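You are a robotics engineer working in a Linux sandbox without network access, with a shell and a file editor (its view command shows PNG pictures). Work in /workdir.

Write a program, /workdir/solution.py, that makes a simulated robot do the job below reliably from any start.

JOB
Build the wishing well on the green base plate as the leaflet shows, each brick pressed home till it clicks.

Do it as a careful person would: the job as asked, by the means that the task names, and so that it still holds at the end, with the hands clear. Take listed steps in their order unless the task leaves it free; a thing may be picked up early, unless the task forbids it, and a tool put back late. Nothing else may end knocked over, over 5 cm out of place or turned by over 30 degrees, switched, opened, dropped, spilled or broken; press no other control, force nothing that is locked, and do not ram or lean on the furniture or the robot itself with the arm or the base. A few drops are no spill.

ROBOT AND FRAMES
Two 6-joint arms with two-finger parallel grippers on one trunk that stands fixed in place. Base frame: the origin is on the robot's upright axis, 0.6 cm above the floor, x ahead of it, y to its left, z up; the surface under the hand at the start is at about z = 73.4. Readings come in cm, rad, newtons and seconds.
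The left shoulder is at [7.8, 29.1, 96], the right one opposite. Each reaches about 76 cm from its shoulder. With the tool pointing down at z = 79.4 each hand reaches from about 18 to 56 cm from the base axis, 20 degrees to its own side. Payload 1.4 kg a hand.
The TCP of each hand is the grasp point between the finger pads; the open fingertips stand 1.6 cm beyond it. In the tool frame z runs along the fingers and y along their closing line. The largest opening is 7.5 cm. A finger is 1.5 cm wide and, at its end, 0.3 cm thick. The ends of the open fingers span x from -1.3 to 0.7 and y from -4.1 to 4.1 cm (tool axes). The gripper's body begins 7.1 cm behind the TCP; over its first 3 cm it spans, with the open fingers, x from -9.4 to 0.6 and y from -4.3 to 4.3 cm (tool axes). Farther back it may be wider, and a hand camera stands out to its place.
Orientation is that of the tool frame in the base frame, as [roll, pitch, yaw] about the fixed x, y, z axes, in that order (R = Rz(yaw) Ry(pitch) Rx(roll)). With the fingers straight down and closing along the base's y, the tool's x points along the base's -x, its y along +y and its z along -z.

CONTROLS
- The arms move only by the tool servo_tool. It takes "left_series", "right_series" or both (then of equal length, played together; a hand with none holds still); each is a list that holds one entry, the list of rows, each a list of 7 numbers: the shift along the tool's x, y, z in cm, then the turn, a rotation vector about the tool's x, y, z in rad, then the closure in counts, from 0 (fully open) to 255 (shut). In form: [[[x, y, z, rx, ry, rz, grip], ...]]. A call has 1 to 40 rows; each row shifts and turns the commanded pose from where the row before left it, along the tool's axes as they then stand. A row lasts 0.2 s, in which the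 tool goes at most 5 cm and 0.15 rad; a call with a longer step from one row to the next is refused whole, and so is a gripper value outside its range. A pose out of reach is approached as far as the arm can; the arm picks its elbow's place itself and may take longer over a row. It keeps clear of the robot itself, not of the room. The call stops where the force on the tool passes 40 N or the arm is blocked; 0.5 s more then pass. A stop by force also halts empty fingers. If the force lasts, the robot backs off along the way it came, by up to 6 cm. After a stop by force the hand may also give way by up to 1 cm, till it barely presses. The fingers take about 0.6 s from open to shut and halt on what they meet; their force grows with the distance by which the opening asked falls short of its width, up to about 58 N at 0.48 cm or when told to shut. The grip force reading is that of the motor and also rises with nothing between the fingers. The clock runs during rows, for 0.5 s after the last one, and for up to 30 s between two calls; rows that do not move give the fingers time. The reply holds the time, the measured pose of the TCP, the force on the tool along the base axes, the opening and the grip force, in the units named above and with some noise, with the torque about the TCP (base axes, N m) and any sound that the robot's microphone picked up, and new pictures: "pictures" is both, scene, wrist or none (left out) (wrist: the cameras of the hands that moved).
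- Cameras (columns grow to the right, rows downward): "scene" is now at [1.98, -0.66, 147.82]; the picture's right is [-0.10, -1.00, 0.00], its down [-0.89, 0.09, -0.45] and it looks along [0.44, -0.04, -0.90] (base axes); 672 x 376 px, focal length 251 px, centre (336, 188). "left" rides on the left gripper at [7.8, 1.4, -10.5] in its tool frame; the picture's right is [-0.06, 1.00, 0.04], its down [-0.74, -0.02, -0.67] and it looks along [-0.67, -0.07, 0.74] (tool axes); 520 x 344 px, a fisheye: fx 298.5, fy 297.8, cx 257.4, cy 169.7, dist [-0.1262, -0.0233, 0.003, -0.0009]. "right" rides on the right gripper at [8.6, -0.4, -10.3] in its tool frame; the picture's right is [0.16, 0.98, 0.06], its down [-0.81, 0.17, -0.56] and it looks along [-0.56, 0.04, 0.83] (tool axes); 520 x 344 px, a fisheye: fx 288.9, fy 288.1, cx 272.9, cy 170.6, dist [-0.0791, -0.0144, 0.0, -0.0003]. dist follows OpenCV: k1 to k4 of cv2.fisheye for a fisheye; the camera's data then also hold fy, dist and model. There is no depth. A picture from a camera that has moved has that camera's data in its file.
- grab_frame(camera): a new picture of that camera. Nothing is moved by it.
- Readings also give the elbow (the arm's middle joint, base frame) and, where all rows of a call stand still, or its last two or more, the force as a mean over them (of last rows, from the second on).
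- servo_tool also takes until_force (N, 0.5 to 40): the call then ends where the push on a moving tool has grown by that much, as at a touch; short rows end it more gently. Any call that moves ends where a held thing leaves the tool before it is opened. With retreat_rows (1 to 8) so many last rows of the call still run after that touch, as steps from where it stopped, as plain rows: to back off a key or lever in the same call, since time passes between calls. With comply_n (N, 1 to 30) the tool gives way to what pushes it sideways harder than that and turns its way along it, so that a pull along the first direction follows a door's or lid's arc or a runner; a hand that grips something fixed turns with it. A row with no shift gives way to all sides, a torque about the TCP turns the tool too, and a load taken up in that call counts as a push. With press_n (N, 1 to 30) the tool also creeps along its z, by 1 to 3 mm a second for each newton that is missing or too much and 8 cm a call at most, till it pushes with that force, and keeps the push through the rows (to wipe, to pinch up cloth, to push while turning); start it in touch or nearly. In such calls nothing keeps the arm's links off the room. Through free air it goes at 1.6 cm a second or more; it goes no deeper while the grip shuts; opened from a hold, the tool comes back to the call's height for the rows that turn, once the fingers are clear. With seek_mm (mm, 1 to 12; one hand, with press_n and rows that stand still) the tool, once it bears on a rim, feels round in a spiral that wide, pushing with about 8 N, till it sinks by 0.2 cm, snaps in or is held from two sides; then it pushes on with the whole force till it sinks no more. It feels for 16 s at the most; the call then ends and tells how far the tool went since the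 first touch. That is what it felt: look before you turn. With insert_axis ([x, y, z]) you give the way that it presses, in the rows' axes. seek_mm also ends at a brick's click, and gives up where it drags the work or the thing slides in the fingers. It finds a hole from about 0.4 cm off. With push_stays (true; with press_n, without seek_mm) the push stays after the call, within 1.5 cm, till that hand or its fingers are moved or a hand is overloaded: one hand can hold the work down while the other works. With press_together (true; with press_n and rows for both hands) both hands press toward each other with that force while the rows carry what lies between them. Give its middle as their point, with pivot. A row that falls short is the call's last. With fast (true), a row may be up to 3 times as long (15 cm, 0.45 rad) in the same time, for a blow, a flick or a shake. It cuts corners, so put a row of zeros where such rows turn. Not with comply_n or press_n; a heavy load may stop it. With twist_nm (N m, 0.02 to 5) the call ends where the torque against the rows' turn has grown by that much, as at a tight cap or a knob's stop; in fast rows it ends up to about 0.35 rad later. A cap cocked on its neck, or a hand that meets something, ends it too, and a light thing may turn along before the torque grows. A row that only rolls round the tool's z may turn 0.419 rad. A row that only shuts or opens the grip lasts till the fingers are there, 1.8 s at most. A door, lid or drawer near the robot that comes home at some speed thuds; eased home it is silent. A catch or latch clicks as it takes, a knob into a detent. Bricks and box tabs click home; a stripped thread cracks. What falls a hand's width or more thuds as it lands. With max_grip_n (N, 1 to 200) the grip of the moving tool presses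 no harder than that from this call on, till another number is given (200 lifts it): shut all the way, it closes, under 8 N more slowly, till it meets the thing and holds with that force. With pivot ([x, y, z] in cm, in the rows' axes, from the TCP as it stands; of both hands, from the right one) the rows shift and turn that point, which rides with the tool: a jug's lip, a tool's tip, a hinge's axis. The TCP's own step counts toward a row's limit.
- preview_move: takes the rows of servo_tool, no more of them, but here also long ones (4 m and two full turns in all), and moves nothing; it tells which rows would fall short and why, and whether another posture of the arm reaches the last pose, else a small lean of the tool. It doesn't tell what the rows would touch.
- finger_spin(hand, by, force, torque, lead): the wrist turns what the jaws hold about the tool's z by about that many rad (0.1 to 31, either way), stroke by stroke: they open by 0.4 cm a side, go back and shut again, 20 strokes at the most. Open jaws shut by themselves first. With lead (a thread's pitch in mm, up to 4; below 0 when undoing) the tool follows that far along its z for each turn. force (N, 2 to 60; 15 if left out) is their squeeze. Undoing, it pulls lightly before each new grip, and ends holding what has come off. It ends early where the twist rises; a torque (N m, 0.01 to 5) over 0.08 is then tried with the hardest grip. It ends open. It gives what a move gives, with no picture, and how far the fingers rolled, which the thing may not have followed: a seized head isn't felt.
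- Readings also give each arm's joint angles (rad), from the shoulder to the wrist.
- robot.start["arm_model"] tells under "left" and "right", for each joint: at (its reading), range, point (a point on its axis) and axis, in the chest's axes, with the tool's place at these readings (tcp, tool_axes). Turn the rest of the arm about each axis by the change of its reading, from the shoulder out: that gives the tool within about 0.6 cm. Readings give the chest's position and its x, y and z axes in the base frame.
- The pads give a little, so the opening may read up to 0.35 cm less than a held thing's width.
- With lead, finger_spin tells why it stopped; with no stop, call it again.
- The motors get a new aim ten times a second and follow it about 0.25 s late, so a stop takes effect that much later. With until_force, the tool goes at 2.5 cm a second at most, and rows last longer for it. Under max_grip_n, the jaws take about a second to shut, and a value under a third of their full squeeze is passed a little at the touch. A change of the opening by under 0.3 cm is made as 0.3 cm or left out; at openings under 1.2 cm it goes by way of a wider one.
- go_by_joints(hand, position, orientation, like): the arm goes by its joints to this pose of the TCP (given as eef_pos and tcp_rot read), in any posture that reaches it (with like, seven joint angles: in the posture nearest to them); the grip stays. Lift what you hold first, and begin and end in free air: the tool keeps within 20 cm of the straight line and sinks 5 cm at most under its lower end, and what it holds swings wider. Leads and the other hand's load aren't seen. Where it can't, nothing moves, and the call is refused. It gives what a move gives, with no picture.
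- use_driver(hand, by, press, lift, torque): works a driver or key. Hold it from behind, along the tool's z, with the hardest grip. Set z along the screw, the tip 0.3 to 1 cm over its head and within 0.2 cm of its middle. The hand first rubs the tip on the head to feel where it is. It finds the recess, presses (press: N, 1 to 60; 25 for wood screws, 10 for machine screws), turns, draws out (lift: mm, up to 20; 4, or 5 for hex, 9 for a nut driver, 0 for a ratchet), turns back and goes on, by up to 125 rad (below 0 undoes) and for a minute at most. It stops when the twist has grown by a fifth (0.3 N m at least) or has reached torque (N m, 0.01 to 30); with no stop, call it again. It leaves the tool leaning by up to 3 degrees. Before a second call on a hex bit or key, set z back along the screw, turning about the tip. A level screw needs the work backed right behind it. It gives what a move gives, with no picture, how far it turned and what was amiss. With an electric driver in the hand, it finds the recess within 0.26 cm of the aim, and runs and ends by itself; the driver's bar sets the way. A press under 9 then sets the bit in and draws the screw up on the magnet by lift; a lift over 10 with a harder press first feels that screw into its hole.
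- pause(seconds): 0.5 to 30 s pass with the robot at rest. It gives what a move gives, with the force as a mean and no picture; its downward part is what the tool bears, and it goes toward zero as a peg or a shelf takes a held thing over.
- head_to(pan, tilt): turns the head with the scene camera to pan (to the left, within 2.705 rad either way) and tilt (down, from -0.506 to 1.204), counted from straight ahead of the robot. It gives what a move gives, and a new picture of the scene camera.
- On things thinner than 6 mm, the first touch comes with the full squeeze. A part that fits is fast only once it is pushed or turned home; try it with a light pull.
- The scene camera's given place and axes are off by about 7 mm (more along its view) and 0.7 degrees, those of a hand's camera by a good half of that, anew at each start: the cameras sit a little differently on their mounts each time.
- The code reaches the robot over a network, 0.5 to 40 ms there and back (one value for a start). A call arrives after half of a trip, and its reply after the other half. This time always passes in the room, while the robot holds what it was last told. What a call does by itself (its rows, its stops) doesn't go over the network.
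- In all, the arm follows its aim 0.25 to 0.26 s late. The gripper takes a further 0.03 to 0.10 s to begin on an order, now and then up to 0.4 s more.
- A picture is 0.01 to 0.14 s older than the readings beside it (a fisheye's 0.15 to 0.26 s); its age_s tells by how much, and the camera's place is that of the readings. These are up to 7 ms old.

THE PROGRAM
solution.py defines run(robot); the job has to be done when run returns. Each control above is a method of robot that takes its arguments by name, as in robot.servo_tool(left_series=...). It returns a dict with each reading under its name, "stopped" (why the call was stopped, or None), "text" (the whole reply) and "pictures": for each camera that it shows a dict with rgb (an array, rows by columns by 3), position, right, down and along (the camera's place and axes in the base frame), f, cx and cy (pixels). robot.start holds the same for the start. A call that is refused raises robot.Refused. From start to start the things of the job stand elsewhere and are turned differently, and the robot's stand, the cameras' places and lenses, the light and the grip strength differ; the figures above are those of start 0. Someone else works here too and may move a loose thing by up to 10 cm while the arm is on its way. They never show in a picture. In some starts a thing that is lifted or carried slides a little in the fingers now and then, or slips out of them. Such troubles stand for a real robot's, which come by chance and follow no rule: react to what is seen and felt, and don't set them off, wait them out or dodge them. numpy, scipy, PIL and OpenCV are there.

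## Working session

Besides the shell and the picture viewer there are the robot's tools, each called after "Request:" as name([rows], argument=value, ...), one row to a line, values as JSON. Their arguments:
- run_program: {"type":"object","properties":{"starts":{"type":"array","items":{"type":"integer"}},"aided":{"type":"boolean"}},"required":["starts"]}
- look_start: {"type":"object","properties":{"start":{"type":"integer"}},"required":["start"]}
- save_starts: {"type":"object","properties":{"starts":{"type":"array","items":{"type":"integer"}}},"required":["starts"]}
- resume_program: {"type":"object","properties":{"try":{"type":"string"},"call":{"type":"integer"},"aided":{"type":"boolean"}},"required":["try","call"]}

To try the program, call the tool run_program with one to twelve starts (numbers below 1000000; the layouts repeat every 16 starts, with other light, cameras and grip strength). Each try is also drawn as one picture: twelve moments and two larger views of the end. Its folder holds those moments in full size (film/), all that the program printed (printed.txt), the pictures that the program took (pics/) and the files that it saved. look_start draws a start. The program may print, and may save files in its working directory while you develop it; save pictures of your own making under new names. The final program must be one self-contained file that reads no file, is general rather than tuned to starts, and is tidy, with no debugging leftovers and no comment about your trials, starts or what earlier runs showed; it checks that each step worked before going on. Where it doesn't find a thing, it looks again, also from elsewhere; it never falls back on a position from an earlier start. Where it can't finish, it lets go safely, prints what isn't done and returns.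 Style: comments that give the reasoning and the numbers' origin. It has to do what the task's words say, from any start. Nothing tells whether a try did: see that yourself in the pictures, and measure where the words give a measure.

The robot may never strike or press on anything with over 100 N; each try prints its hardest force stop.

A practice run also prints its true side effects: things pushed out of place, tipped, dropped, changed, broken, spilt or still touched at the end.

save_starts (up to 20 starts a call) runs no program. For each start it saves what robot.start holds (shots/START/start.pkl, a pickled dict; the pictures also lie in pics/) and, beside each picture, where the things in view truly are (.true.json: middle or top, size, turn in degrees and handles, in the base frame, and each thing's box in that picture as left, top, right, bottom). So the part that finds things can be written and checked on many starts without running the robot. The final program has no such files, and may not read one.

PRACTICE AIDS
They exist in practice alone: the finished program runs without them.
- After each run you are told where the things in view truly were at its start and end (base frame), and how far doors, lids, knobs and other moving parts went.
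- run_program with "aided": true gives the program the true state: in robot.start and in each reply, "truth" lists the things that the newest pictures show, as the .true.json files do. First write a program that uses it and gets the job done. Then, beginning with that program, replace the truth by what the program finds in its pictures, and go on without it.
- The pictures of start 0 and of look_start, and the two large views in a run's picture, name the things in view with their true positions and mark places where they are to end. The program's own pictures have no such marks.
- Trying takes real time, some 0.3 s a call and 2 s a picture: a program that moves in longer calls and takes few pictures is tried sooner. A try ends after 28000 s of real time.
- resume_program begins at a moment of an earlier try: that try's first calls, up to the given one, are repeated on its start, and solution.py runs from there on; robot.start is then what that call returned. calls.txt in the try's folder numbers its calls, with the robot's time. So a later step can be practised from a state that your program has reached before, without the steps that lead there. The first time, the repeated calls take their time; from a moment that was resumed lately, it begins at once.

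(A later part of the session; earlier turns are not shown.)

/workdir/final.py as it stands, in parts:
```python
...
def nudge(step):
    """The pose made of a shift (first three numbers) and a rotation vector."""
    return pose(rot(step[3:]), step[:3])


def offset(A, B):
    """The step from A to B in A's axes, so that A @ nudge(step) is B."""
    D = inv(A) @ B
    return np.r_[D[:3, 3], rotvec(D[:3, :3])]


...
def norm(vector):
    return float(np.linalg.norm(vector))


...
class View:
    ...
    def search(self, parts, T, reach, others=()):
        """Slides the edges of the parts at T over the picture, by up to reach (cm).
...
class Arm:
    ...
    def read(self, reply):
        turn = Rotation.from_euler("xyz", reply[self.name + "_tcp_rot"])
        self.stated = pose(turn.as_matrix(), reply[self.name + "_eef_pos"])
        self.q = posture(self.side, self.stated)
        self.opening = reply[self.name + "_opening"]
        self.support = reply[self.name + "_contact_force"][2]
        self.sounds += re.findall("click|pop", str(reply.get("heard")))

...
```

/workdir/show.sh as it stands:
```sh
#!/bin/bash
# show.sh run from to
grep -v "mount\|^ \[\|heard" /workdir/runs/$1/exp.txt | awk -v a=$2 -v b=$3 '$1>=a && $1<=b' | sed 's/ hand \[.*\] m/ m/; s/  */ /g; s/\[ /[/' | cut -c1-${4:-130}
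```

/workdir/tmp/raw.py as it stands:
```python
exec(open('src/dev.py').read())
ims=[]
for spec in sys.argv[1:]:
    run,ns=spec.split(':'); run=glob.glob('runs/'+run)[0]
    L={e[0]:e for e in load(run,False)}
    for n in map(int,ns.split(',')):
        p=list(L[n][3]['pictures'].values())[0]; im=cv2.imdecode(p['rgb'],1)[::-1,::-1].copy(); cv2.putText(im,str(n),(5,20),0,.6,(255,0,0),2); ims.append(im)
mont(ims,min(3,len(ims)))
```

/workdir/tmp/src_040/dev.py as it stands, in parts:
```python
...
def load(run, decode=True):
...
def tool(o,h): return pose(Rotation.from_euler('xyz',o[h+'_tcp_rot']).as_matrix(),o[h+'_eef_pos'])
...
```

Request:
run_program(starts=[217,204,196,198,225,228,229,230,231,233,235,238])

```text
start 217: the program ran to its end; ended at 604 s after 335 calls; force stops 0; side effects: none; picture: runs/040_start217/film.png
truly, at the start (base frame, cm): green base plate middle [41.8, -11.8, 75.5], turned -79.0 degrees; blue two-by-two building tile middle [53.6, -21.5, 75.3], turned -54.0 degrees; grey two-by-six brick middle [47.7, -38.8, 76.1], turned -72.0 degrees; grey two-by-six brick middle [55.9, 15.7, 76.1], turned 41.0 degrees; grey two-by-two brick middle [53.1, -0.4, 76.1], turned -16.0 degrees; grey two-by-two brick middle [52.7, -29.9, 76.1], turned -179.0 degrees; white round brick middle [32.1, 27.0, 75.6], turned 177.0 degrees; white round brick middle [57.6, 30.5, 75.6], turned 156.0 degrees; pink round brick middle [45.2, -22.9, 76.1], turned 17.0 degrees; pink round brick middle [53.8, -6.8, 76.1], turned 173.0 degrees; brown two-by-six building plate middle [34.7, -26.8, 75.5], turned -109.0 degrees; purple two-by-two brick middle [33.6, -40.9, 76.1], turned -73.0 degrees; purple two-by-two sloped brick middle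 [39.7, 20.7, 76.1], turned 129.0 degrees; purple two-by-two sloped brick middle [30.9, 5.5, 75.6], turned -129.0 degrees; purple two-by-two sloped brick middle [46.4, 23.9, 76.1], turned 168.0 degrees; purple two-by-two sloped brick middle [30.5, 15.4, 75.6], turned 102.0 degrees
truly, at the end (base frame, cm): green base plate middle [42.5, -14.5, 75.5], turned -82.0 degrees; blue two-by-two building tile middle [42.5, -14.5, 75.9], turned -82.0 degrees; grey two-by-six brick middle [39.3, -14.9, 76.8], turned 98.0 degrees; grey two-by-six brick middle [45.7, -14.1, 77.0], turned -82.0 degrees; grey two-by-two brick middle [53.1, -0.3, 76.1], turned -16.0 degrees; grey two-by-two brick middle [52.7, -29.8, 76.1], turned -179.0 degrees; white round brick middle [32.1, 27.0, 75.6], turned 177.0 degrees; white round brick middle [57.6, 30.5, 75.6], turned 156.0 degrees; pink round brick middle [45.2, -23.1, 76.1], turned 14.0 degrees; pink round brick middle [53.8, -6.8, 76.1], turned 173.0 degrees; brown two-by-six building plate middle [34.7, -26.8, 75.5], turned -109.0 degrees; purple two-by-two brick middle [33.6, -40.9, 76.1], turned -73.0 degrees; purple two-by-two sloped brick middle [39.7, 20.8, 76.1], turned 129.0 degrees; purple two-by-two sloped brick middle [30.9, 5.5, 75.6], turned -129.0 degrees; purple two-by-two sloped brick middle [46.3, 23.9, 76.1], turned 168.0 degrees; purple two-by-two sloped brick middle [30.5, 15.4, 75.6], turned 102.0 degrees
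Stopped, since the left arm stopped (stopped in row 12 (left hand): the arm was blocked (hand on something outside); the commanded pose is now the measured one). Not built in: grey 2x6 brick (step 3), grey 2x2 brick (step 4), grey 2x2 brick (step 4), white round brick (step 5), white round brick (step 5), pink round brick (step 6), pink round brick (step 6), brown 2x6 plate (step 7), purple 2x2 brick (step 8), purple slope (step 8), purple slope (step 8), purple slope (step 9), purple slope (step 9), yellow round brick (step 10)

start 204: the program ran to its end; ended at 1308 s after 852 calls; force stops 0; side effects: none; picture: runs/040_start204/film.png
truly, at the start (base frame, cm): green base plate middle [37.8, -7.3, 74.8], turned 25.0 degrees; blue two-by-two building tile middle [49.1, -18.5, 74.6], turned -161.0 degrees; grey two-by-six brick middle [27.7, -34.8, 75.4], turned 82.0 degrees; grey two-by-six brick middle [47.7, 19.6, 75.4], turned 108.0 degrees; grey two-by-two brick middle [52.5, 20.4, 75.4], turned -145.0 degrees; grey two-by-two brick middle [42.6, 11.3, 75.4], turned -48.0 degrees; white round brick middle [25.6, 23.1, 74.9], turned 50.0 degrees; white round brick middle [25.3, 15.0, 74.9], turned -24.0 degrees; pink round brick middle [49.7, -2.2, 75.4], turned -87.0 degrees; pink round brick middle [38.5, -23.3, 75.4], turned 177.0 degrees; brown two-by-six building plate middle [29.6, -23.1, 74.8], turned -103.0 degrees; purple two-by-two brick middle [27.7, 34.4, 74.9], turned 59.0 degrees; purple two-by-two sloped brick middle [37.7, 16.2, 75.4], turned -57.0 degrees; purple two-by-two sloped brick middle [34.7, 8.9, 75.4], turned -151.0 degrees; purple two-by-two sloped brick middle [39.9, -29.1, 75.4], turned -76.0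 degrees; purple two-by-two sloped brick middle [33.4, -36.7, 75.4], turned 147.0 degrees
truly, at the end (base frame, cm): green base plate middle [37.3, -6.9, 74.8], turned 24.0 degrees; blue two-by-two building tile middle [37.3, -6.9, 75.2], turned -156.0 degrees; grey two-by-six brick middle [40.2, -5.6, 76.1], turned -66.0 degrees; grey two-by-six brick middle [34.4, -8.2, 76.1], turned 114.0 degrees; grey two-by-two brick middle [38.6, -9.8, 76.1], turned -156.0 degrees; grey two-by-two brick middle [36.0, -4.0, 76.1], turned 24.0 degrees; white round brick middle [36.0, -4.0, 78.0], turned 114.0 degrees; white round brick middle [38.6, -9.8, 78.0], turned -156.0 degrees; pink round brick middle [36.0, -4.0, 79.9], turned -156.0 degrees; brown two-by-six building plate middle [37.3, -6.9, 81.2], turned -66.0 degrees; purple two-by-two brick middle [37.3, -6.9, 82.5], turned -66.0 degrees; purple two-by-two sloped brick middle [38.6, -9.8, 82.5], turned -66.0 degrees; purple two-by-two sloped brick middle [36.0, -4.0, 82.5], turned 114.0 degrees; purple two-by-two sloped brick middle [36.6, -5.5, 84.4], turned 114.0 degrees; purple two-by-two sloped brick middle [38.0, -8.4, 84.4], turned -65.0 degrees; yellow round brick middle [37.3, -6.9, 86.3], turned 24.0 degrees
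The wishing well is built.

start 196: the program ran to its end; ended at 1760 s after 1287 calls; force stops 1, the hardest at 40 N; side effects: none; picture: runs/040_start196/film.png
truly, at the start (base frame, cm): green base plate middle [53.6, -14.9, 74.5], turned 99.0 degrees; blue two-by-two building tile middle [65.4, -23.2, 74.3], turned 12.0 degrees; grey two-by-six brick middle [66.0, -41.8, 75.1], turned -166.0 degrees; grey two-by-six brick middle [53.9, 32.3, 74.6], turned -107.0 degrees; grey two-by-two brick middle [47.3, -4.0, 75.1], turned -80.0 degrees; grey two-by-two brick middle [51.8, -44.6, 75.1], turned 112.0 degrees; white round brick middle [45.2, 18.3, 75.1], turned -57.0 degrees; white round brick middle [41.0, 32.0, 74.6], turned 35.0 degrees; pink round brick middle [60.6, -31.3, 75.1], turned -83.0 degrees; pink round brick middle [48.4, 13.4, 75.1], turned 70.0 degrees; brown two-by-six building plate middle [49.3, -32.2, 74.5], turned -73.0 degrees; purple two-by-two brick middle [64.6, -15.6, 75.1], turned -155.0 degrees; purple two-by-two sloped brick middle [57.4, -28.0, 75.1], turned 37.0 degrees; purple two-by-two sloped brick middle [59.8, 1.8, 75.1], turned -166.0 degrees; purple two-by-two sloped brick middle [46.3, 7.6, 75.1], turned -104.0 degrees; purple two-by-two sloped brick middle [63.2, 21.0, 75.1], turned 126.0 degrees
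truly, at the end (base frame, cm): green base plate middle [52.4, -14.8, 74.5], turned 99.0 degrees; grey two-by-six brick middle [51.9, -11.7, 75.8], turned -171.0 degrees; grey two-by-six brick middle [52.9, -18.0, 75.8], turned 9.0 degrees; grey two-by-two brick middle [49.2, -15.3, 75.8], turned 9.0 degrees; white round brick middle [55.6, -14.3, 77.7], turned -81.0 degrees; white round brick middle [49.2, -15.3, 77.7], turned 99.0 degrees; pink round brick middle [49.2, -15.3, 79.6], turned 9.0 degrees; pink round brick middle [55.6, -14.3, 79.6], turned 99.0 degrees; brown two-by-six building plate middle [52.4, -14.8, 80.9], turned 9.0 degrees; purple two-by-two sloped brick middle [50.8, -15.1, 84.1], turned -171.0 degrees; purple two-by-two sloped brick middle [49.2, -15.3, 82.2], turned -171.0 degrees; yellow round brick middle [52.4, -14.9, 86.0], turned 9.0 degrees
The wishing well is built.

start 198: the program crashed; ended at 1170 s after 853 calls; force stops 0; side effects: the hand isn't clear of well; picture: runs/040_start198/film.png
truly, at the start (base frame, cm): green base plate middle [44.6, -6.3, 75.0], turned 110.0 degrees; blue two-by-two building tile middle [57.2, -10.5, 74.8], turned 21.0 degrees; grey two-by-six brick middle [56.7, -33.0, 75.7], turned -130.0 degrees; grey two-by-six brick middle [40.9, 20.1, 75.7], turned 20.0 degrees; grey two-by-two brick middle [59.9, -22.7, 75.7], turned -137.0 degrees; grey two-by-two brick middle [48.1, -35.8, 75.7], turned -26.0 degrees; white round brick middle [27.7, 21.2, 75.2], turned 102.0 degrees; white round brick middle [28.8, 15.1, 75.2], turned -105.0 degrees; pink round brick middle [54.2, 20.6, 75.7], turned -154.0 degrees; pink round brick middle [38.3, 9.3, 75.7], turned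 120.0 degrees; brown two-by-six building plate middle [41.0, -26.4, 75.0], turned -81.0 degrees; purple two-by-two brick middle [39.9, 27.7, 75.7], turned -87.0 degrees; purple two-by-two sloped brick middle [56.0, 11.8, 75.7], turned -157.0 degrees; purple two-by-two sloped brick middle [49.7, -18.8, 75.7], turned 13.0 degrees; purple two-by-two sloped brick middle [57.6, 5.7, 75.7], turned -27.0 degrees; purple two-by-two sloped brick middle [30.9, 37.2, 75.2], turned 39.0 degrees
truly, at the end (base frame, cm): green base plate middle [44.4, -6.3, 75.0], turned 112.0 degrees; blue two-by-two building tile middle [44.4, -6.3, 75.5], turned 22.0 degrees; grey two-by-six brick middle [47.4, -5.1, 76.3], turned -68.0 degrees; grey two-by-six brick middle [41.4, -7.5, 76.3], turned -68.0 degrees; grey two-by-two brick middle [43.2, -3.3, 76.3], turned -158.0 degrees; white round brick middle [43.2, -3.3, 78.2], turned -158.0 degrees; white round brick middle [45.6, -9.3, 78.2], turned -158.0 degrees; pink round brick middle [43.2, -3.3, 80.2], turned -158.0 degrees; brown two-by-six building plate middle [44.4, -6.3, 81.4], turned -68.0 degrees; purple two-by-two sloped brick middle [43.8, -4.8, 84.7], turned 112.0 degrees; purple two-by-two sloped brick middle [43.2, -3.3, 82.7], turned 112.0 degrees; purple two-by-two sloped brick middle [45.0, -7.8, 84.7], turned -68.0 degrees; activity tray middle [49.1, -7.1, 74.6], turned -84.0 degrees; leaflet middle [77.1, -7.1, 87.3], turned -80.0 degrees
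Traceback (most recent call last):
  File "solution.py", line 2444, in run
    else: _run(_R)
          ~~~~^^^^
  File "solution.py", line 2381, in run
    Builder(robot).build()
    ~~~~~~~~~~~~~~~~~~~~^^
  File "solution.py", line 2370, in build
    self.persist(self.advance, lambda: len(self.to_do) < left, 20)
    ~~~~~~~~~~~~^^^^^^^^^^^^^^^^^^^^^^^^^^^^^^^^^^^^^^^^^^^^^^^^^^
  File "solution.py", line 2342, in persist
    action()
    ~~~~~~^^
  File "solution.py", line 2432, in _adv2
    return _adv(self)
  File "solution.py", line 2304, in advance
    self.put_on(move)
    ~~~~~~~~~~~^^^^^^
  File "solution.py", line 2178, in put_on
    miss, sight = self.measure(arm, seat)
                  ~~~~~~~~~~~~^^^^^^^^^^^
  File "solution.py", line 2059, in measure
    self.see_load(arm, view, moved(inv(view.camera) @ site.plate, site.well))
    ~~~~~~~~~~~~~^^^^^^^^^^^^^^^^^^^^^^^^^^^^^^^^^^^^^^^^^^^^^^^^^^^^^^^^^^^^
  File "solution.py", line 1972, in see_load
    self.dbg = [(round(s / score, 2), fmt(offset(pads, arm.mount @ T @ inv(before) @ pads))) for s, T in choices]
                       ~~^~~~~~~
ZeroDivisionError: float division by zero

start 225: the program ran to its end; ended at 1481 s after 1129 calls; force stops 0; side effects: none; picture: runs/040_start225/film.png
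truly, at the start (base frame, cm): green base plate middle [49.9, -16.6, 75.6], turned 161.0 degrees; blue two-by-two building tile middle [52.4, -28.1, 75.3], turned -99.0 degrees; grey two-by-six brick middle [41.8, -46.5, 76.2], turned -71.0 degrees; grey two-by-six brick middle [58.8, 14.8, 76.2], turned -34.0 degrees; grey two-by-two brick middle [50.3, -4.2, 76.2], turned 159.0 degrees; grey two-by-two brick middle [48.2, -47.4, 76.2], turned -70.0 degrees; white round brick middle [48.9, 11.0, 76.2], turned 11.0 degrees; white round brick middle [42.0, 12.2, 76.2], turned -61.0 degrees; pink round brick middle [59.4, -0.2, 76.2], turned 122.0 degrees; pink round brick middle [58.8, -25.2, 76.2], turned 133.0 degrees; brown two-by-six building plate middle [39.6, -30.9, 75.6], turned -74.0 degrees; purple two-by-two brick middle [51.3, 18.9, 76.2], turned -53.0 degrees; purple two-by-two sloped brick middle [30.0, -29.0, 75.7], turned -54.0 degrees; purple two-by-two sloped brick middle [33.1, -4.8, 75.7], turned -151.0 degrees; purple two-by-two sloped brick middle [51.4, 26.9, 75.7], turned 68.0 degrees; purple two-by-two sloped brick middle [34.3, 25.9, 75.7], turned -153.0 degrees
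truly, at the end (base frame, cm): green base plate middle [45.5, -18.4, 75.6], turned 152.0 degrees; grey two-by-six brick middle [44.0, -21.2, 76.9], turned -28.0 degrees; grey two-by-six brick middle [47.0, -15.6, 76.9], turned -28.0 degrees; grey two-by-two brick middle [42.7, -16.9, 76.8], turned 152.0 degrees; white round brick middle [42.7, -16.9, 78.8], turned -28.0 degrees; purple two-by-two sloped brick middle [42.7, -16.9, 83.2], turned 152.0 degrees; purple two-by-two sloped brick middle [44.1, -17.7, 85.2], turned 152.0 degrees; yellow round brick middle [45.5, -18.4, 87.1], turned 62.0 degrees
The wishing well is built.

start 228: the program ran to its end; ended at 1804 s after 1419 calls; force stops 1, the hardest at 49 N; side effects: none; picture: runs/040_start228/film.png
truly, at the start (base frame, cm): green base plate middle [53.6, -14.9, 74.5], turned 99.0 degrees; blue two-by-two building tile middle [65.4, -23.2, 74.3], turned 12.0 degrees; grey two-by-six brick middle [66.0, -41.8, 75.1], turned -166.0 degrees; grey two-by-six brick middle [53.9, 32.3, 74.6], turned -107.0 degrees; grey two-by-two brick middle [47.3, -4.0, 75.1], turned -80.0 degrees; grey two-by-two brick middle [51.8, -44.6, 75.1], turned 112.0 degrees; white round brick middle [45.2, 18.3, 75.1], turned -57.0 degrees; white round brick middle [41.0, 32.0, 74.6], turned 35.0 degrees; pink round brick middle [60.6, -31.3, 75.1], turned -83.0 degrees; pink round brick middle [48.4, 13.4, 75.1], turned 70.0 degrees; brown two-by-six building plate middle [49.3, -32.2, 74.5], turned -73.0 degrees; purple two-by-two brick middle [64.6, -15.6, 75.1], turned -155.0 degrees; purple two-by-two sloped brick middle [57.4, -28.0, 75.1], turned 37.0 degrees; purple two-by-two sloped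 brick middle [59.8, 1.8, 75.1], turned -166.0 degrees; purple two-by-two sloped brick middle [46.3, 7.6, 75.1], turned -104.0 degrees; purple two-by-two sloped brick middle [63.2, 21.0, 75.1], turned 126.0 degrees
truly, at the end (base frame, cm): green base plate middle [51.9, -15.4, 74.5], turned 100.0 degrees; grey two-by-six brick middle [51.3, -12.2, 75.8], turned -170.0 degrees; grey two-by-six brick middle [52.5, -18.5, 75.8], turned 10.0 degrees; grey two-by-two brick middle [48.8, -15.9, 75.8], turned 10.0 degrees; white round brick middle [48.7, -15.9, 77.7], turned 100.0 degrees; pink round brick middle [48.7, -15.9, 79.6], turned 10.0 degrees; brown two-by-six building plate middle [51.9, -15.4, 80.9], turned 10.0 degrees; purple two-by-two brick middle [51.9, -15.4, 82.2], turned -170.0 degrees; purple two-by-two sloped brick middle [59.8, 1.8, 75.1], turned -166.0 degrees; purple two-by-two sloped brick middle [48.7, -15.9, 82.2], turned -170.0 degrees; purple two-by-two sloped brick middle [53.3, -15.1, 84.3], turned 10.0 degrees; yellow round brick middle [38.1, 12.4, 74.6], turned 20.0 degrees; activity tray middle [57.8, -13.7, 74.1], turned -85.0 degrees; leaflet middle [87.5, -14.5, 86.7], turned -93.0 degrees

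start 229: the program ran to its end; ended at 1464 s after 1048 calls; force stops 0; side effects: none; picture: runs/040_start229/film.png
truly, at the start (base frame, cm): green base plate middle [48.7, -16.4, 74.3], turned 100.0 degrees; blue two-by-two building tile middle [47.0, -27.5, 74.1], turned -110.0 degrees; grey two-by-six brick middle [40.6, -45.2, 75.0], turned 98.0 degrees; grey two-by-six brick middle [61.9, 6.9, 75.0], turned 94.0 degrees; grey two-by-two brick middle [58.4, -4.1, 75.0], turned 158.0 degrees; grey two-by-two brick middle [48.8, -50.8, 75.0], turned 180.0 degrees; white round brick middle [39.5, 28.7, 74.5], turned 25.0 degrees; white round brick middle [60.1, -22.2, 75.0], turned 170.0 degrees; pink round brick middle [49.6, -40.1, 75.0], turned 38.0 degrees; pink round brick middle [58.6, 19.6, 75.0], turned -156.0 degrees; brown two-by-six building plate middle [41.0, -32.9, 74.3], turned -90.0 degrees; purple two-by-two brick middle [35.2, 13.3, 74.5], turned -73.0 degrees; purple two-by-two sloped brick middle [51.3, -0.3, 75.0], turned 25.0 degrees; purple two-by-two sloped brick middle [33.2, 3.2, 74.5], turned -165.0 degrees; purple two-by-two sloped brick middle [48.5, 17.6, 75.0], turned 76.0 degrees; purple two-by-two sloped brick middle [46.4, 10.9, 75.0], turned 12.0 degrees
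truly, at the end (base frame, cm): green base plate middle [48.8, -16.4, 74.3], turned 104.0 degrees; blue two-by-two building tile middle [48.8, -16.4, 74.8], turned -76.0 degrees; grey two-by-six brick middle [49.6, -19.5, 75.6], turned -166.0 degrees; grey two-by-six brick middle [48.0, -13.3, 75.6], turned 14.0 degrees; grey two-by-two brick middle [45.7, -17.2, 75.6], turned -76.0 degrees; white round brick middle [45.7, -17.2, 77.5], turned 104.0 degrees; pink round brick middle [45.7, -17.2, 79.5], turned 104.0 degrees; brown two-by-six building plate middle [48.8, -16.4, 80.7], turned 14.0 degrees; purple two-by-two sloped brick middle [45.7, -17.2, 82.0], turned -166.0 degrees; purple two-by-two sloped brick middle [47.2, -16.8, 83.9], turned -166.0 degrees; purple two-by-two sloped brick middle [50.4, -16.0, 83.9], turned 14.0 degrees; yellow round brick middle [48.8, -16.4, 85.9], turned -166.0 degrees
The wishing well is built.

start 230: the program ran to its end; ended at 1262 s after 888 calls; force stops 0; side effects: none; picture: runs/040_start230/film.png
truly, at the start (base frame, cm): green base plate middle [44.6, -6.3, 75.0], turned 110.0 degrees; blue two-by-two building tile middle [57.2, -10.5, 74.8], turned 21.0 degrees; grey two-by-six brick middle [56.7, -33.0, 75.7], turned -130.0 degrees; grey two-by-six brick middle [40.9, 20.1, 75.7], turned 20.0 degrees; grey two-by-two brick middle [59.9, -22.7, 75.7], turned -137.0 degrees; grey two-by-two brick middle [48.1, -35.8, 75.7], turned -26.0 degrees; white round brick middle [27.7, 21.2, 75.2], turned 102.0 degrees; white round brick middle [28.8, 15.1, 75.2], turned -105.0 degrees; pink round brick middle [54.2, 20.6, 75.7], turned -154.0 degrees; pink round brick middle [38.3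, 9.3, 75.7], turned 120.0 degrees; brown two-by-six building plate middle [41.0, -26.4, 75.0], turned -81.0 degrees; purple two-by-two brick middle [39.9, 27.7, 75.7], turned -87.0 degrees; purple two-by-two sloped brick middle [56.0, 11.8, 75.7], turned -157.0 degrees; purple two-by-two sloped brick middle [49.7, -18.8, 75.7], turned 13.0 degrees; purple two-by-two sloped brick middle [57.6, 5.7, 75.7], turned -27.0 degrees; purple two-by-two sloped brick middle [30.9, 37.2, 75.2], turned 39.0 degrees
truly, at the end (base frame, cm): green base plate middle [43.9, -6.7, 75.0], turned 109.0 degrees; blue two-by-two building tile middle [43.9, -6.7, 75.5], turned 19.0 degrees; grey two-by-six brick middle [46.9, -5.6, 76.3], turned -71.0 degrees; grey two-by-six brick middle [40.9, -7.7, 76.3], turned -71.0 degrees; grey two-by-two brick middle [42.9, -3.6, 76.3], turned -161.0 degrees; white round brick middle [42.9, -3.6, 78.2], turned -161.0 degrees; pink round brick middle [42.9, -3.6, 80.2], turned -161.0 degrees; brown two-by-six building plate middle [43.9, -6.7, 81.4], turned -71.0 degrees; purple two-by-two sloped brick middle [43.4, -5.2, 84.7], turned 109.0 degrees; purple two-by-two sloped brick middle [42.9, -3.6, 82.7], turned 109.0 degrees; purple two-by-two sloped brick middle [44.9, -9.7, 82.7], turned -71.0 degrees; purple two-by-two sloped brick middle [44.4, -8.2, 84.7], turned -71.0 degrees; yellow round brick middle [43.9, -6.7, 86.6], turned -161.0 degrees
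The wishing well is built.

start 231: the program ran to its end; ended at 1525 s after 1082 calls; force stops 0; side effects: none; picture: runs/040_start231/film.png
truly, at the start (base frame, cm): green base plate middle [47.0, -15.1, 75.3], turned 22.0 degrees; blue two-by-two building tile middle [52.9, -29.3, 75.0], turned 84.0 degrees; grey two-by-six brick middle [37.2, -46.6, 75.9], turned 90.0 degrees; grey two-by-six brick middle [56.3, 25.7, 75.4], turned -1.0 degrees; grey two-by-two brick middle [44.4, 18.9, 75.9], turned 104.0 degrees; grey two-by-two brick middle [31.3, -42.1, 75.4], turned 13.0 degrees; white round brick middle [53.5, -42.1, 75.9], turned 14.0 degrees; white round brick middle [42.6, 9.0, 75.9], turned -51.0 degrees; pink round brick middle [61.4, 15.5, 75.9], turned 167.0 degrees; pink round brick middle [42.3, 0.4, 75.9], turned 111.0 degrees; brown two-by-six building plate middle [38.5, -32.0, 75.3], turned -84.0 degrees; purple two-by-two brick middle [43.1, 28.5, 75.4], turned -39.0 degrees; purple two-by-two sloped brick middle [50.8, -0.1, 75.9], turned -18.0 degrees; purple two-by-two sloped brick middle [63.3, 3.2, 75.9], turned -69.0 degrees; purple two-by-two sloped brick middle [44.3, -30.2, 75.9], turned 55.0 degrees; purple two-by-two sloped brick middle [36.9, 20.6, 75.4], turned -28.0 degrees
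truly, at the end (base frame, cm): green base plate middle [48.2, -14.4, 75.3], turned 24.0 degrees; grey two-by-six brick middle [46.9, -11.5, 76.6], turned -156.0 degrees; grey two-by-six brick middle [49.5, -17.3, 76.6], turned 24.0 degrees; grey two-by-two brick middle [45.3, -15.7, 76.5], turned -66.0 degrees; purple two-by-two sloped brick middle [46.8, -15.1, 84.9], turned -156.0 degrees; purple two-by-two sloped brick middle [45.3, -15.7, 82.9], turned -156.0 degrees; yellow round brick middle [48.2, -14.4, 86.8], turned -157.0 degrees
The wishing well is built.

start 233: the program ran to its end; ended at 617 s after 346 calls; force stops 0; side effects: none; picture: runs/040_start233/film.png
truly, at the start (base frame, cm): green base plate middle [41.8, -11.8, 75.5], turned -79.0 degrees; blue two-by-two building tile middle [53.6, -21.5, 75.3], turned -54.0 degrees; grey two-by-six brick middle [47.7, -38.8, 76.1], turned -72.0 degrees; grey two-by-six brick middle [55.9, 15.7, 76.1], turned 41.0 degrees; grey two-by-two brick middle [53.1, -0.4, 76.1], turned -16.0 degrees; grey two-by-two brick middle [52.7, -29.9, 76.1], turned -179.0 degrees; white round brick middle [32.1, 27.0, 75.6], turned 177.0 degrees; white round brick middle [57.6, 30.5, 75.6], turned 156.0 degrees; pink round brick middle [45.2, -22.9, 76.1], turned 17.0 degrees; pink round brick middle [53.8, -6.8, 76.1], turned 173.0 degrees; brown two-by-six building plate middle [34.7, -26.8, 75.5], turned -109.0 degrees; purple two-by-two brick middle [33.6, -40.9, 76.1], turned -73.0 degrees; purple two-by-two sloped brick middle [39.7, 20.7, 76.1], turned 129.0 degrees; purple two-by-two sloped brick middle [30.9, 5.5, 75.6], turned -129.0 degrees; purple two-by-two sloped brick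 middle [46.4, 23.9, 76.1], turned 168.0 degrees; purple two-by-two sloped brick middle [30.5, 15.4, 75.6], turned 102.0 degrees
truly, at the end (base frame, cm): green base plate middle [42.5, -14.7, 75.5], turned -85.0 degrees; blue two-by-two building tile middle [42.5, -14.7, 75.9], turned 5.0 degrees; grey two-by-six brick middle [39.3, -15.0, 76.8], turned 95.0 degrees; grey two-by-six brick middle [45.7, -14.4, 76.9], turned -85.0 degrees; grey two-by-two brick middle [53.1, -0.3, 76.1], turned -16.0 degrees; grey two-by-two brick middle [52.7, -29.8, 76.1], turned -179.0 degrees; white round brick middle [32.1, 27.0, 75.6], turned 177.0 degrees; white round brick middle [57.6, 30.5, 75.6], turned 156.0 degrees; pink round brick middle [45.1, -22.8, 76.1], turned 17.0 degrees; pink round brick middle [53.8, -6.8, 76.1], turned 173.0 degrees; brown two-by-six building plate middle [34.7, -26.8, 75.5], turned -109.0 degrees; purple two-by-two brick middle [33.6, -40.9, 76.1], turned -73.0 degrees; purple two-by-two sloped brick middle [39.7, 20.8, 76.1], turned 129.0 degrees; purple two-by-two sloped brick middle [30.9, 5.5, 75.6], turned -129.0 degrees; purple two-by-two sloped brick middle [46.3, 23.9, 76.1], turned 168.0 degrees; purple two-by-two sloped brick middle [30.5, 15.4, 75.6], turned 102.0 degrees
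Stopped, since the left arm stopped (stopped in row 12 (left hand): the arm was blocked (hand on something outside); the commanded pose is now the measured one). Not built in: grey 2x6 brick (step 3), grey 2x2 brick (step 4), grey 2x2 brick (step 4), white round brick (step 5), white round brick (step 5), pink round brick (step 6), pink round brick (step 6), brown 2x6 plate (step 7), purple 2x2 brick (step 8), purple slope (step 8), purple slope (step 8), purple slope (step 9), purple slope (step 9), yellow round brick (step 10)

start 235: the program ran to its end; ended at 1273 s after 864 calls; force stops 0; side effects: none; picture: runs/040_start235/film.png
truly, at the start (base frame, cm): green base plate middle [42.2, 2.6, 74.1], turned 17.0 degrees; blue two-by-two building tile middle [50.0, -7.1, 73.9], turned 139.0 degrees; grey two-by-six brick middle [50.7, -26.6, 74.8], turned 173.0 degrees; grey two-by-six brick middle [39.1, 36.0, 74.8], turned -178.0 degrees; grey two-by-two brick middle [56.5, 5.5, 74.8], turned 10.0 degrees; grey two-by-two brick middle [53.6, 30.4, 74.8], turned 113.0 degrees; white round brick middle [25.7, 44.5, 74.3], turned -92.0 degrees; white round brick middle [40.9, 28.4, 74.8], turned 44.0 degrees; pink round brick middle [34.2, 25.7, 74.8], turned -111.0 degrees; pink round brick middle [38.3, -31.0, 74.8], turned 147.0 degrees; brown two-by-six building plate middle [40.5, -13.2, 74.1], turned -145.0 degrees; purple two-by-two brick middle [42.6, 46.5, 74.3], turned 156.0 degrees; purple two-by-two sloped brick middle [29.4, -16.5, 74.3], turned -85.0 degrees; purple two-by-two sloped brick middle [27.7, 20.4, 74.3], turned -86.0 degrees; purple two-by-two sloped brick middle [51.2, -13.1, 74.8], turned -36.0 degrees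; purple two-by-two sloped brick middle [26.6, 31.6, 74.3], turned 165.0 degrees
truly, at the end (base frame, cm): green base plate middle [41.1, 2.7, 74.1], turned 16.0 degrees; blue two-by-two building tile middle [41.1, 2.7, 74.6], turned 106.0 degrees; grey two-by-six brick middle [41.9, -0.4, 75.4], turned -164.0 degrees; grey two-by-six brick middle [40.2, 5.7, 75.4], turned -164.0 degrees; grey two-by-two brick middle [44.1, 3.5, 75.4], turned -74.0 degrees; grey two-by-two brick middle [38.0, 1.8, 75.4], turned 16.0 degrees; white round brick middle [44.1, 3.5, 77.3], turned -164.0 degrees; white round brick middle [38.0, 1.8, 77.3], turned 16.0 degrees; pink round brick middle [38.0, 1.8, 79.2], turned -164.0 degrees; pink round brick middle [44.1, 3.6, 79.2], turned -164.0 degrees; brown two-by-six building plate middle [41.1, 2.7, 80.5], turned -164.0 degrees; purple two-by-two brick middle [41.1, 2.7, 81.8], turned 106.0 degrees; purple two-by-two sloped brick middle [38.0, 1.8, 81.8], turned -164.0 degrees; purple two-by-two sloped brick middle [39.5, 2.3, 83.7], turned -164.0 degrees; purple two-by-two sloped brick middle [44.1, 3.6, 81.8], turned 16.0 degrees; purple two-by-two sloped brick middle [42.6, 3.1, 83.7], turned 16.0 degrees
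The wishing well is built.

start 238: the program ran to its end; ended at 1663 s after 1230 calls; force stops 0; side effects: none; picture: runs/040_start238/film.png
truly, at the start (base frame, cm): green base plate middle [51.7, -16.7, 74.3], turned 81.0 degrees; blue two-by-two building tile middle [66.0, -34.1, 74.1], turned 0.0 degrees; grey two-by-six brick middle [61.0, -47.4, 74.9], turned 92.0 degrees; grey two-by-six brick middle [50.9, 9.7, 74.9], turned -143.0 degrees; grey two-by-two brick middle [63.1, 1.3, 74.9], turned -152.0 degrees; grey two-by-two brick middle [49.7, -5.6, 74.9], turned 151.0 degrees; white round brick middle [39.5, 12.0, 74.4], turned 106.0 degrees; white round brick middle [61.6, 25.4, 74.4], turned 100.0 degrees; pink round brick middle [67.8, -7.6, 74.9], turned -141.0 degrees; pink round brick middle [68.5, 8.0, 74.9], turned -178.0 degrees; brown two-by-six building plate middle [47.9, -30.9, 74.3], turned -101.0 degrees; purple two-by-two brick middle [48.9, 14.5, 74.9], turned 108.0 degrees; purple two-by-two sloped brick middle [39.1, -40.1, 74.4], turned 115.0 degrees; purple two-by-two sloped brick middle [51.6, -50.9, 74.9], turned -165.0 degrees; purple two-by-two sloped brick middle [64.1, -25.5, 74.9], turned -145.0 degrees; purple two-by-two sloped brick middle [50.7, 24.3, 74.4], turned 127.0 degrees
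truly, at the end (base frame, cm): green base plate middle [51.6, -17.5, 74.3], turned 82.0 degrees; blue two-by-two building tile middle [51.6, -17.5, 74.7], turned -9.0 degrees; grey two-by-six brick middle [52.1, -14.4, 75.6], turned 172.0 degrees; grey two-by-six brick middle [51.1, -20.7, 75.6], turned 172.0 degrees; grey two-by-two brick middle [54.7, -18.0, 75.5], turned -99.0 degrees; grey two-by-two brick middle [48.4, -17.1, 75.5], turned 172.0 degrees; white round brick middle [54.7, -18.0, 77.5], turned 81.0 degrees; white round brick middle [48.4, -17.1, 77.5], turned 82.0 degrees; pink round brick middle [54.8, -18.0, 79.4], turned -98.0 degrees; pink round brick middle [48.4, -17.1, 79.4], turned 171.0 degrees; brown two-by-six building plate middle [51.6, -17.5, 80.7], turned 171.0 degrees; purple two-by-two brick middle [51.6, -17.5, 81.9], turned 81.0 degrees; purple two-by-two sloped brick middle [54.8, -18.0, 81.9], turned -9.0 degrees; purple two-by-two sloped brick middle [48.4, -17.1, 82.0], turned 171.0 degrees; purple two-by-two sloped brick middle [53.2, -17.8, 83.9], turned -9.0 degrees; purple two-by-two sloped brick middle [50.0, -17.3, 83.9], turned 171.0 degrees
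The wishing well is built.
```

```bash
cd /workdir; cp tmp/final_035.py solution.py; sh show.sh 040_start217 190 335 150; echo; sh show.sh 040_start233 225 290 150; grep -c PITCHED runs/040_*/exp.txt | tr '\n' ' '
```

```text
190 well sure 0.75 jump 0.1
190 miss [-0.1 3.8 17.3| 0.1 0.3 -0.1] m0.60
196 well sure 0.78 jump 0.1
196 miss [0.8 3.5 4.2| 0.2 -0.1 -0.2] m0.57
196 rests [0.8 3.5 4.2]
200 slide 0 1.7 [-1. -4.8 0. ]
202 well sure 0.72 jump 0.0
202 miss [-1.0 -0.1 4.4|-0.8 0.2 -0.2] m0.57
202 rests [0.1 -0.1 3.6]
205 press 23 [] [-3.8 4.1 -7.2]
211 check [0.1 0.0 3.6|-0.4 -0.0 -0.1] rawz 3.8 m0.62 []
211 PITCHED 6
223 ! stopped in row 10 (left hand): the arm was blocked (hand on something outside); the commanded pose is now the measured one stopped in row 10 (le
223 TROUBLE the left arm stopped (stopped in row 10 (left hand): the arm was blocked (hand on something outside); the commanded pose is now the measur
226 check [-0.1 0.1 2.4|-0.3 2.6 -0.1] rawz 1.9 m0.46 []
226 PITCHED 10
232 ! stopped in row 10 (left hand): the arm was blocked (hand on something outside); the commanded pose is now the measured one stopped in row 10 (le
232 TROUBLE the left arm stopped (stopped in row 10 (left hand): the arm was blocked (hand on something outside); the commanded pose is now the measur
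235 check [0.1 -0.0 1.8|-0.1 2.1 -0.2] rawz 1.6 m0.55 []
235 PITCHED 10
241 ! stopped in row 11 (left hand): the arm was blocked (hand on something outside); the commanded pose is now the measured one stopped in row 11 (le
241 TROUBLE the left arm stopped (stopped in row 11 (left hand): the arm was blocked (hand on something outside); the commanded pose is now the measur
244 check [0.1 0.0 1.5|-0.5 2.4 -0.1] rawz 1.4 m0.54 []
244 PITCHED 10
250 ! stopped in row 11 (left hand): the arm was blocked (hand on something outside); the commanded pose is now the measured one stopped in row 11 (le
250 TROUBLE the left arm stopped (stopped in row 11 (left hand): the arm was blocked (hand on something outside); the commanded pose is now the measur
253 check [0.1 0.0 1.5|-0.4 2.3 -0.0] rawz 1.7 m0.52 []
253 PITCHED 10
261 ! stopped in row 12 (left hand): the arm was blocked (hand on something outside); the commanded pose is now the measured one stopped in row 12 (le
261 TROUBLE the left arm stopped (stopped in row 12 (left hand): the arm was blocked (hand on something outside); the commanded pose is now the measur
263 ! left hand out of reach, approached as far as the arm can: row 8 (row 8: the arm can't take that pose from this posture; short by 0.4 cm and 0.01
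263 TROUBLE the left arm stopped (out of reach)
267 check [0.1 0.1 1.5|-0.5 2.3 -0.1] rawz 1.8 m0.54 []
267 PITCHED 6
275 ! stopped in row 11 (left hand): the arm was blocked (hand on something outside); the commanded pose is now the measured one stopped in row 11 (le
275 TROUBLE the left arm stopped (stopped in row 11 (left hand): the arm was blocked (hand on something outside); the commanded pose is now the measur
277 check [-0.1 0.2 1.8|-0.1 2.1 -0.0] rawz 1.5 m0.55 []
284 ! stopped in row 12 (left hand): the arm was blocked (hand on something outside); the commanded pose is now the measured one stopped in row 12 (le
284 TROUBLE the left arm stopped (stopped in row 12 (left hand): the arm was blocked (hand on something outside); the commanded pose is now the measur
287 check [0.0 -0.0 1.8|-0.4 1.9 -0.1] rawz 1.4 m0.54 []
287 PITCHED 8
295 ! stopped in row 12 (left hand): the arm was blocked (hand on something outside); the commanded pose is now the measured one stopped in row 12 (le
295 TROUBLE the left arm stopped (stopped in row 12 (left hand): the arm was blocked (hand on something outside); the commanded pose is now the measur
298 check [-0.2 0.1 1.8|-0.4 2.3 -0.1] rawz 1.8 m0.56 []
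298 PITCHED 10
307 ! stopped in row 12 (left hand): the arm was blocked (hand on something outside); the commanded pose is now the measured one stopped in row 12 (le
307 TROUBLE the left arm stopped (stopped in row 12 (left hand): the arm was blocked (hand on something outside); the commanded pose is now the measur
310 check [-0.1 0.0 1.8|-0.3 2.3 -0.0] rawz 1.6 m0.54 []
310 PITCHED 10
319 ! stopped in row 13 (left hand): the arm was blocked (hand on something outside); the commanded pose is now the measured one stopped in row 13 (le
319 TROUBLE the left arm stopped (stopped in row 13 (left hand): the arm was blocked (hand on something outside); the commanded pose is now the measur
321 ! left hand out of reach, approached as far as the arm can: row 8 (row 8: the arm is stretched; short by 0.5 cm and 0.035 rad)
321 TROUBLE the left arm stopped (out of reach)
325 check [0.1 0.1 1.5|-0.4 2.3 -0.2] rawz 1.7 m0.56 []
325 PITCHED 8
332 ! stopped in row 12 (left hand): the arm was blocked (hand on something outside); the commanded pose is now the measured one stopped in row 12 (le
332 TROUBLE the left arm stopped (stopped in row 12 (left hand): the arm was blocked (hand on something outside); the commanded pose is now the measur
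335 END sim 604 s cpu 95 s real 1388 s

228 check [0.0 0.2 3.0|-0.0 -0.7 0.0] rawz 2.8 m0.61 []
228 PITCHED 6
239 ! stopped in row 10 (left hand): the arm was blocked (hand on something outside); the commanded pose is now the measured one stopped in row 10 (le
239 TROUBLE the left arm stopped (stopped in row 10 (left hand): the arm was blocked (hand on something outside); the commanded pose is now the measur
242 check [0.0 0.0 2.1|-0.2 2.4 -0.0] rawz 1.9 m0.45 []
242 PITCHED 10
248 ! stopped in row 10 (left hand): the arm was blocked (hand on something outside); the commanded pose is now the measured one stopped in row 10 (le
248 TROUBLE the left arm stopped (stopped in row 10 (left hand): the arm was blocked (hand on something outside); the commanded pose is now the measur
251 check [0.1 0.1 1.8| 0.1 2.0 0.1] rawz 1.8 m0.52 []
251 PITCHED 10
257 ! stopped in row 11 (left hand): the arm was blocked (hand on something outside); the commanded pose is now the measured one stopped in row 11 (le
257 TROUBLE the left arm stopped (stopped in row 11 (left hand): the arm was blocked (hand on something outside); the commanded pose is now the measur
260 check [-0.1 0.1 1.8|-0.2 2.3 0.1] rawz 1.7 m0.51 []
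260 PITCHED 10
267 ! stopped in row 11 (left hand): the arm was blocked (hand on something outside); the commanded pose is now the measured one stopped in row 11 (le
267 TROUBLE the left arm stopped (stopped in row 11 (left hand): the arm was blocked (hand on something outside); the commanded pose is now the measur
270 check [-0.1 -0.1 1.8|-0.7 2.2 -0.1] rawz 1.7 m0.54 []
270 PITCHED 10
278 ! stopped in row 12 (left hand): the arm was blocked (hand on something outside); the commanded pose is now the measured one stopped in row 12 (le
278 TROUBLE the left arm stopped (stopped in row 12 (left hand): the arm was blocked (hand on something outside); the commanded pose is now the measur
280 ! left hand out of reach, approached as far as the arm can: row 7 (row 7: the arm can't take that pose from this posture; short by 0.4 cm and 0.03
280 TROUBLE the left arm stopped (out of reach)
284 check [0.0 0.1 1.5|-0.2 2.2 -0.1] rawz 2.0 m0.50 []
284 PITCHED 8
runs/040_start196/exp.txt:3 runs/040_start198/exp.txt:2 runs/040_start204/exp.txt:0 runs/040_start217/exp.txt:10 runs/040_start225/exp.txt:0 runs/040_start228/exp.txt:2 runs/040_start229/exp.txt:0 runs/040_start230/exp.txt:3 runs/040_start231/exp.txt:0 runs/040_start233/exp.txt:9 runs/040_start235/exp.txt:0 runs/040_start238/exp.txt:0 
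```

```bash
cd /workdir; export OMP_NUM_THREADS=1; sh show.sh 040_start198 815 860 130; echo; grep -E "STEP|TROUBLE" runs/040_start228/exp.txt | awk '$1>700' | cut -c1-110; cat > tmp/wind.py <<'E'
exec(open('src/dev.py').read()); exec(open('final.py').read())
rows=[]
for run in sorted(sum((glob.glob('runs/%s_*'%k) for k in ('030','040')),[])):
    L=load(run,False); aim={h:tool(L[0][3],h) for h in('left','right')}
    for n,name,k,o in L[1:]:
        for h,s in(('left',1),('right',-1)):
            if name=='go_by_joints' and k['hand']==h: aim[h]=tool(o,h)
            if h+'_series' not in k: continue
            R=k[h+'_series'][0]; m=re.search(r'row (\d+)',o['stopped'] or '')
            for r in R[:int(m[1])] if m else R: aim[h]=aim[h]@nudge(np.array(r[:6]))
            d=offset(tool(o,h),aim[h]); rows.append((norm(d[:3]),norm(d[3:]),'blocked' in (o['stopped'] or ''),run[5:],n,o[h+'_contact_force'][2],len(R),m and m[1]))
            if o['stopped']: aim[h]=tool(o,h)
for r in sorted(r for r in rows if r[2])[:4]+sorted(r for r in rows if not r[2] and r[5]>15)[-6:]: print('%.2f %.2f'%r[:2],*r[2:])
E
python tmp/wind.py
```

```text
815 refine [0.1 0.9 -0.1| 0.0 0.3 0.1] 0.68
819 down 0.54 F 0.4 False
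820 refine [0.3 -1.2 0.4| 0.0 0.1 0.5] 0.64
823 shut [-0.4 -0.0 -0.8|-0.0 -0.0 -0.0] 3.07
825 load [0.4 -0.0 -0.4| 0.1 0.7 0.4] m0.64
827 miss [-0.6 -1.9 43.4| 0.6 0.1 1.1] m0.71
829 miss [1.4 -3.7 29.6|-0.2 0.0 -0.4] m0.71
831 miss [1.9 -1.9 26.9|-0.1 0.3 0.2] m0.70
841 miss [4.6 0.5 4.1|-0.1 -0.6 -0.8] m0.45
841 rests [4.4 0.5 4.2]
845 slide 0 1.7 [-6.1 -0.4 -1.3]
847 miss [0.6 -0.2 2.9|-0.3 0.3 -0.8] m0.41
847 rests [0. -0.2 3.3]
850 press 23 ['click'] [-4.2 3.4 -9.4]

737 STEP 6 pink round brick t=1042 cost 5.2 [48.68 12.32 74.44]
762 STEP 6 pink round brick t=1081 cost 0.6 [38.65  1.1  74.13]
814 STEP 7 brown 2x6 plate t=1150 cost 3.4 [ 48.57 -33.62  73.95]
856 STEP 8 purple 2x2 brick t=1202 cost 6.9 [ 64.49 -16.88  74.74]
883 STEP 8 purple 2x2 brick t=1233 cost 0.6 [ 52.57 -28.28  74.72]
924 STEP 8 purple slope t=1275 cost 0.6 [ 57.15 -29.52  74.69]
1004 STEP 8 purple slope t=1362 cost 1.5 [46.62  6.94 74.91]
1063 STEP 9 purple slope t=1426 cost 8.9 [64.05 19.85 74.33]
1094 STEP 9 purple slope t=1475 cost 0.5 [48.9   1.56 74.72]
24.69 0.74 True 040_start233 248 2.7 10 10
24.86 0.76 True 040_start217 232 1.0 10 10
25.60 0.79 True 040_start233 257 2.5 11 11
25.60 0.78 True 040_start217 241 5.4 11 11
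18.31 0.51 False 030_start153 227 34.7 8 None
18.40 0.54 False 040_start217 318 21.6 13 None
18.45 0.51 False 030_start180 320 33.5 9 None
18.58 0.49 False 030_start153 217 33.9 8 None
18.67 0.53 False 030_start153 248 32.7 8 None
19.04 0.52 False 030_start153 237 33.3 8 None
```

```bash
cd /workdir; export OMP_NUM_THREADS=1; sh show.sh 040_start228 1094 1420 100 | grep -v "rests\|refine\|down" | head -70; tail -3 runs/040_start198/exp.txt | cut -c1-200; python tmp/raw.py 040_start198:841,847,853
```

```text
1094 STEP 9 purple slope t=1475 cost 0.5 [48.9 1.56 74.72]
1099 hover [('purple slope', 0.82, 1, array([-0. , 0.4, 0.3]))]
1099 grasp right 15 0 cost 0.5 seat
1111 shut [0.7 -0.0 0.6| 0.0 -0.0 -0.0] 3.08
1113 load [-0.7 -0.0 -0.0| 0.4 0.7 0.6] m0.57
1115 miss [2.2 -1.8 18.7|-0.7 0.5 0.7] m0.39
1117 miss [1.9 -1.5 10.7|-0.6 -0.6 -0.5] m0.39
1122 miss [3.8 -1.0 4.4|-0.5 -0.4 0.4] m0.32
1123 press 9 [] [-0.6 -0.2 -1.7]
1128 check [3.9 -1.0 4.2| 0.7 -0.1 0.0] rawz 3.8 m0.69 ['click']
1128 REGRASP
1139 miss [-1.6 -1.6 4.4|-0.1 0.8 -0.1] m0.31
1140 press 9 [] [-0.7 -0.4 -1.6]
1145 check [-1.3 -1.8 4.2|-0.3 -1.8 -0.1] rawz 3.5 m0.69 ['click']
1145 REGRASP
1157 miss [0.8 -0.1 2.8|-0.2 -0.1 -0.3] m0.43
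1158 press 9 [] [-0.3 -0.8 -1.6]
1163 check [0.1 0.1 3.9| 0.5 -1.9 -0.0] rawz 2.7 m0.70 ['click']
1172 press 13 [] [-2.2 -0.5 -3.8]
1176 check [0.1 0.0 2.7| 0.1 -7.9 0.1] rawz 1.6 m0.66 ['click']
1182 press 13 [] [-0.6 -0.8 -2.7]
1186 check [0.2 -0.1 2.7| 0.0 -7.8 0.0] rawz 1.4 m0.68 ['click']
1186 REGRASP
1196 miss [0.3 -0.0 1.2|-0.3 -2.4 -0.1] m0.50
1197 press 9 [] [-0.4 -0.3 -1.3]
1202 check [0.3 0.0 2.7|-0.0 -8.5 0.1] rawz 1.7 m0.66 ['click']
1209 press 13 [] [-1.1 -0.4 -2.9]
1213 check [0.2 0.0 2.7|-0.2 -8.3 0.3] rawz 1.5 m0.64 ['click']
1218 press 13 [] [-1. 0.2 -2.5]
1222 check [0.2 0.1 2.7|-0.2 -8.3 0.1] rawz 1.7 m0.65 ['click']
1222 REGRASP
1232 miss [0.9 0.2 2.1|-0.2 -8.3 0.5] m0.57 SLID
1233 press 9 [] [-0.6 0.2 -1.5]
1238 check [0.1 0.0 3.0|-0.3 -9.1 0.0] rawz 2.0 m0.63 ['click']
1244 press 13 [] [-1.1 0.7 -2.5]
1248 check [0.3 -0.0 2.7|-0.3 -8.3 0.0] rawz 1.7 m0.66 ['click']
1253 press 13 [] [-0.8 -0.6 -2.4]
1257 check [0.3 0.1 2.7|-0.1 -8.4 0.1] rawz 1.7 m0.65 ['click']
1257 REGRASP
1267 miss [0.4 0.0 1.3| 0.2 -3.5 -0.3] m0.48
1268 press 9 [] [-0.7 -0.4 -1. ]
1273 check [0.2 -0.0 3.0|-0.1 -9.7 -0.2] rawz 2.0 m0.63 ['click']
1281 press 13 [] [-1. 0.3 -2.7]
1285 check [0.2 -0.1 2.7|-0.4 -8.2 -0.0] rawz 1.7 m0.67 ['click']
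1290 press 13 [] [-0.9 0.3 -3.1]
1294 check [0.2 -0.0 2.7|-0.1 -8.2 0.1] rawz 1.2 m0.67 ['click']
1294 REGRASP
1305 miss [1.0 0.1 1.9| 0.0 -8.0 0.1] m0.58 SLID
1306 press 9 [] [-0.6 -0.1 -1.5]
1311 check [0.3 -0.1 2.7|-0.2 -8.4 -0.1] rawz 1.6 m0.64 ['click']
1319 press 13 [] [-0.9 0. -2.9]
1323 check [0.3 -0.0 2.7|-0.3 -8.3 0.0] rawz 1.4 m0.67 ['click']
1328 press 13 [] [-1.1 -0.3 -2.4]
1332 check [0.2 0.0 2.7|-0.0 -8.3 0.2] rawz 1.7 m0.67 ['click']
1332 REGRASP
1343 miss [0.6 0.0 2.4|-0.0 -8.2 -0.0] m0.52 SLID
1344 press 9 [] [-0.4 -0.8 -1.3]
1349 check [0.2 0.0 3.0|-0.0 -9.2 0.1] rawz 1.8 m0.62 ['click']
1356 press 13 [] [-1.3 -0.3 -2.9]
1360 check [0.2 0.1 2.7| 0.1 -8.4 0.1] rawz 1.6 m0.64 ['click']
1366 press 13 [] [-0.9 -0.2 -1.9]
1370 check [0.3 0.0 2.7|-0.1 -8.3 -0.0] rawz 1.6 m0.64 ['click']
1370 REGRASP
1379 miss [0.8 -0.0 2.4|-0.1 -8.9 -0.3] m0.50 SLID
1380 press 9 [] [-0.3 0.1 -1.2]
1385 check [0.3 0.0 2.7|-0.0 -8.8 0.1] rawz 2.0 m0.62 ['click']
1391 press 13 [] [-0.9 -0.8 -2.7]
1395 check [0.3 0.1 2.7| 0.4 -8.8 0.2] rawz 1.7 m0.62 ['click']
1401 press 13 [] [-1.2 0.3 -2.9]
1405 check [0.3 0.1 2.7| 0.2 -8.7 0.1] rawz 1.3 m0.65 ['click']
850       !  heard: click
850    press 23 ['click'] [-4.2  3.4 -9.4]
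852       !  heard: pop
```

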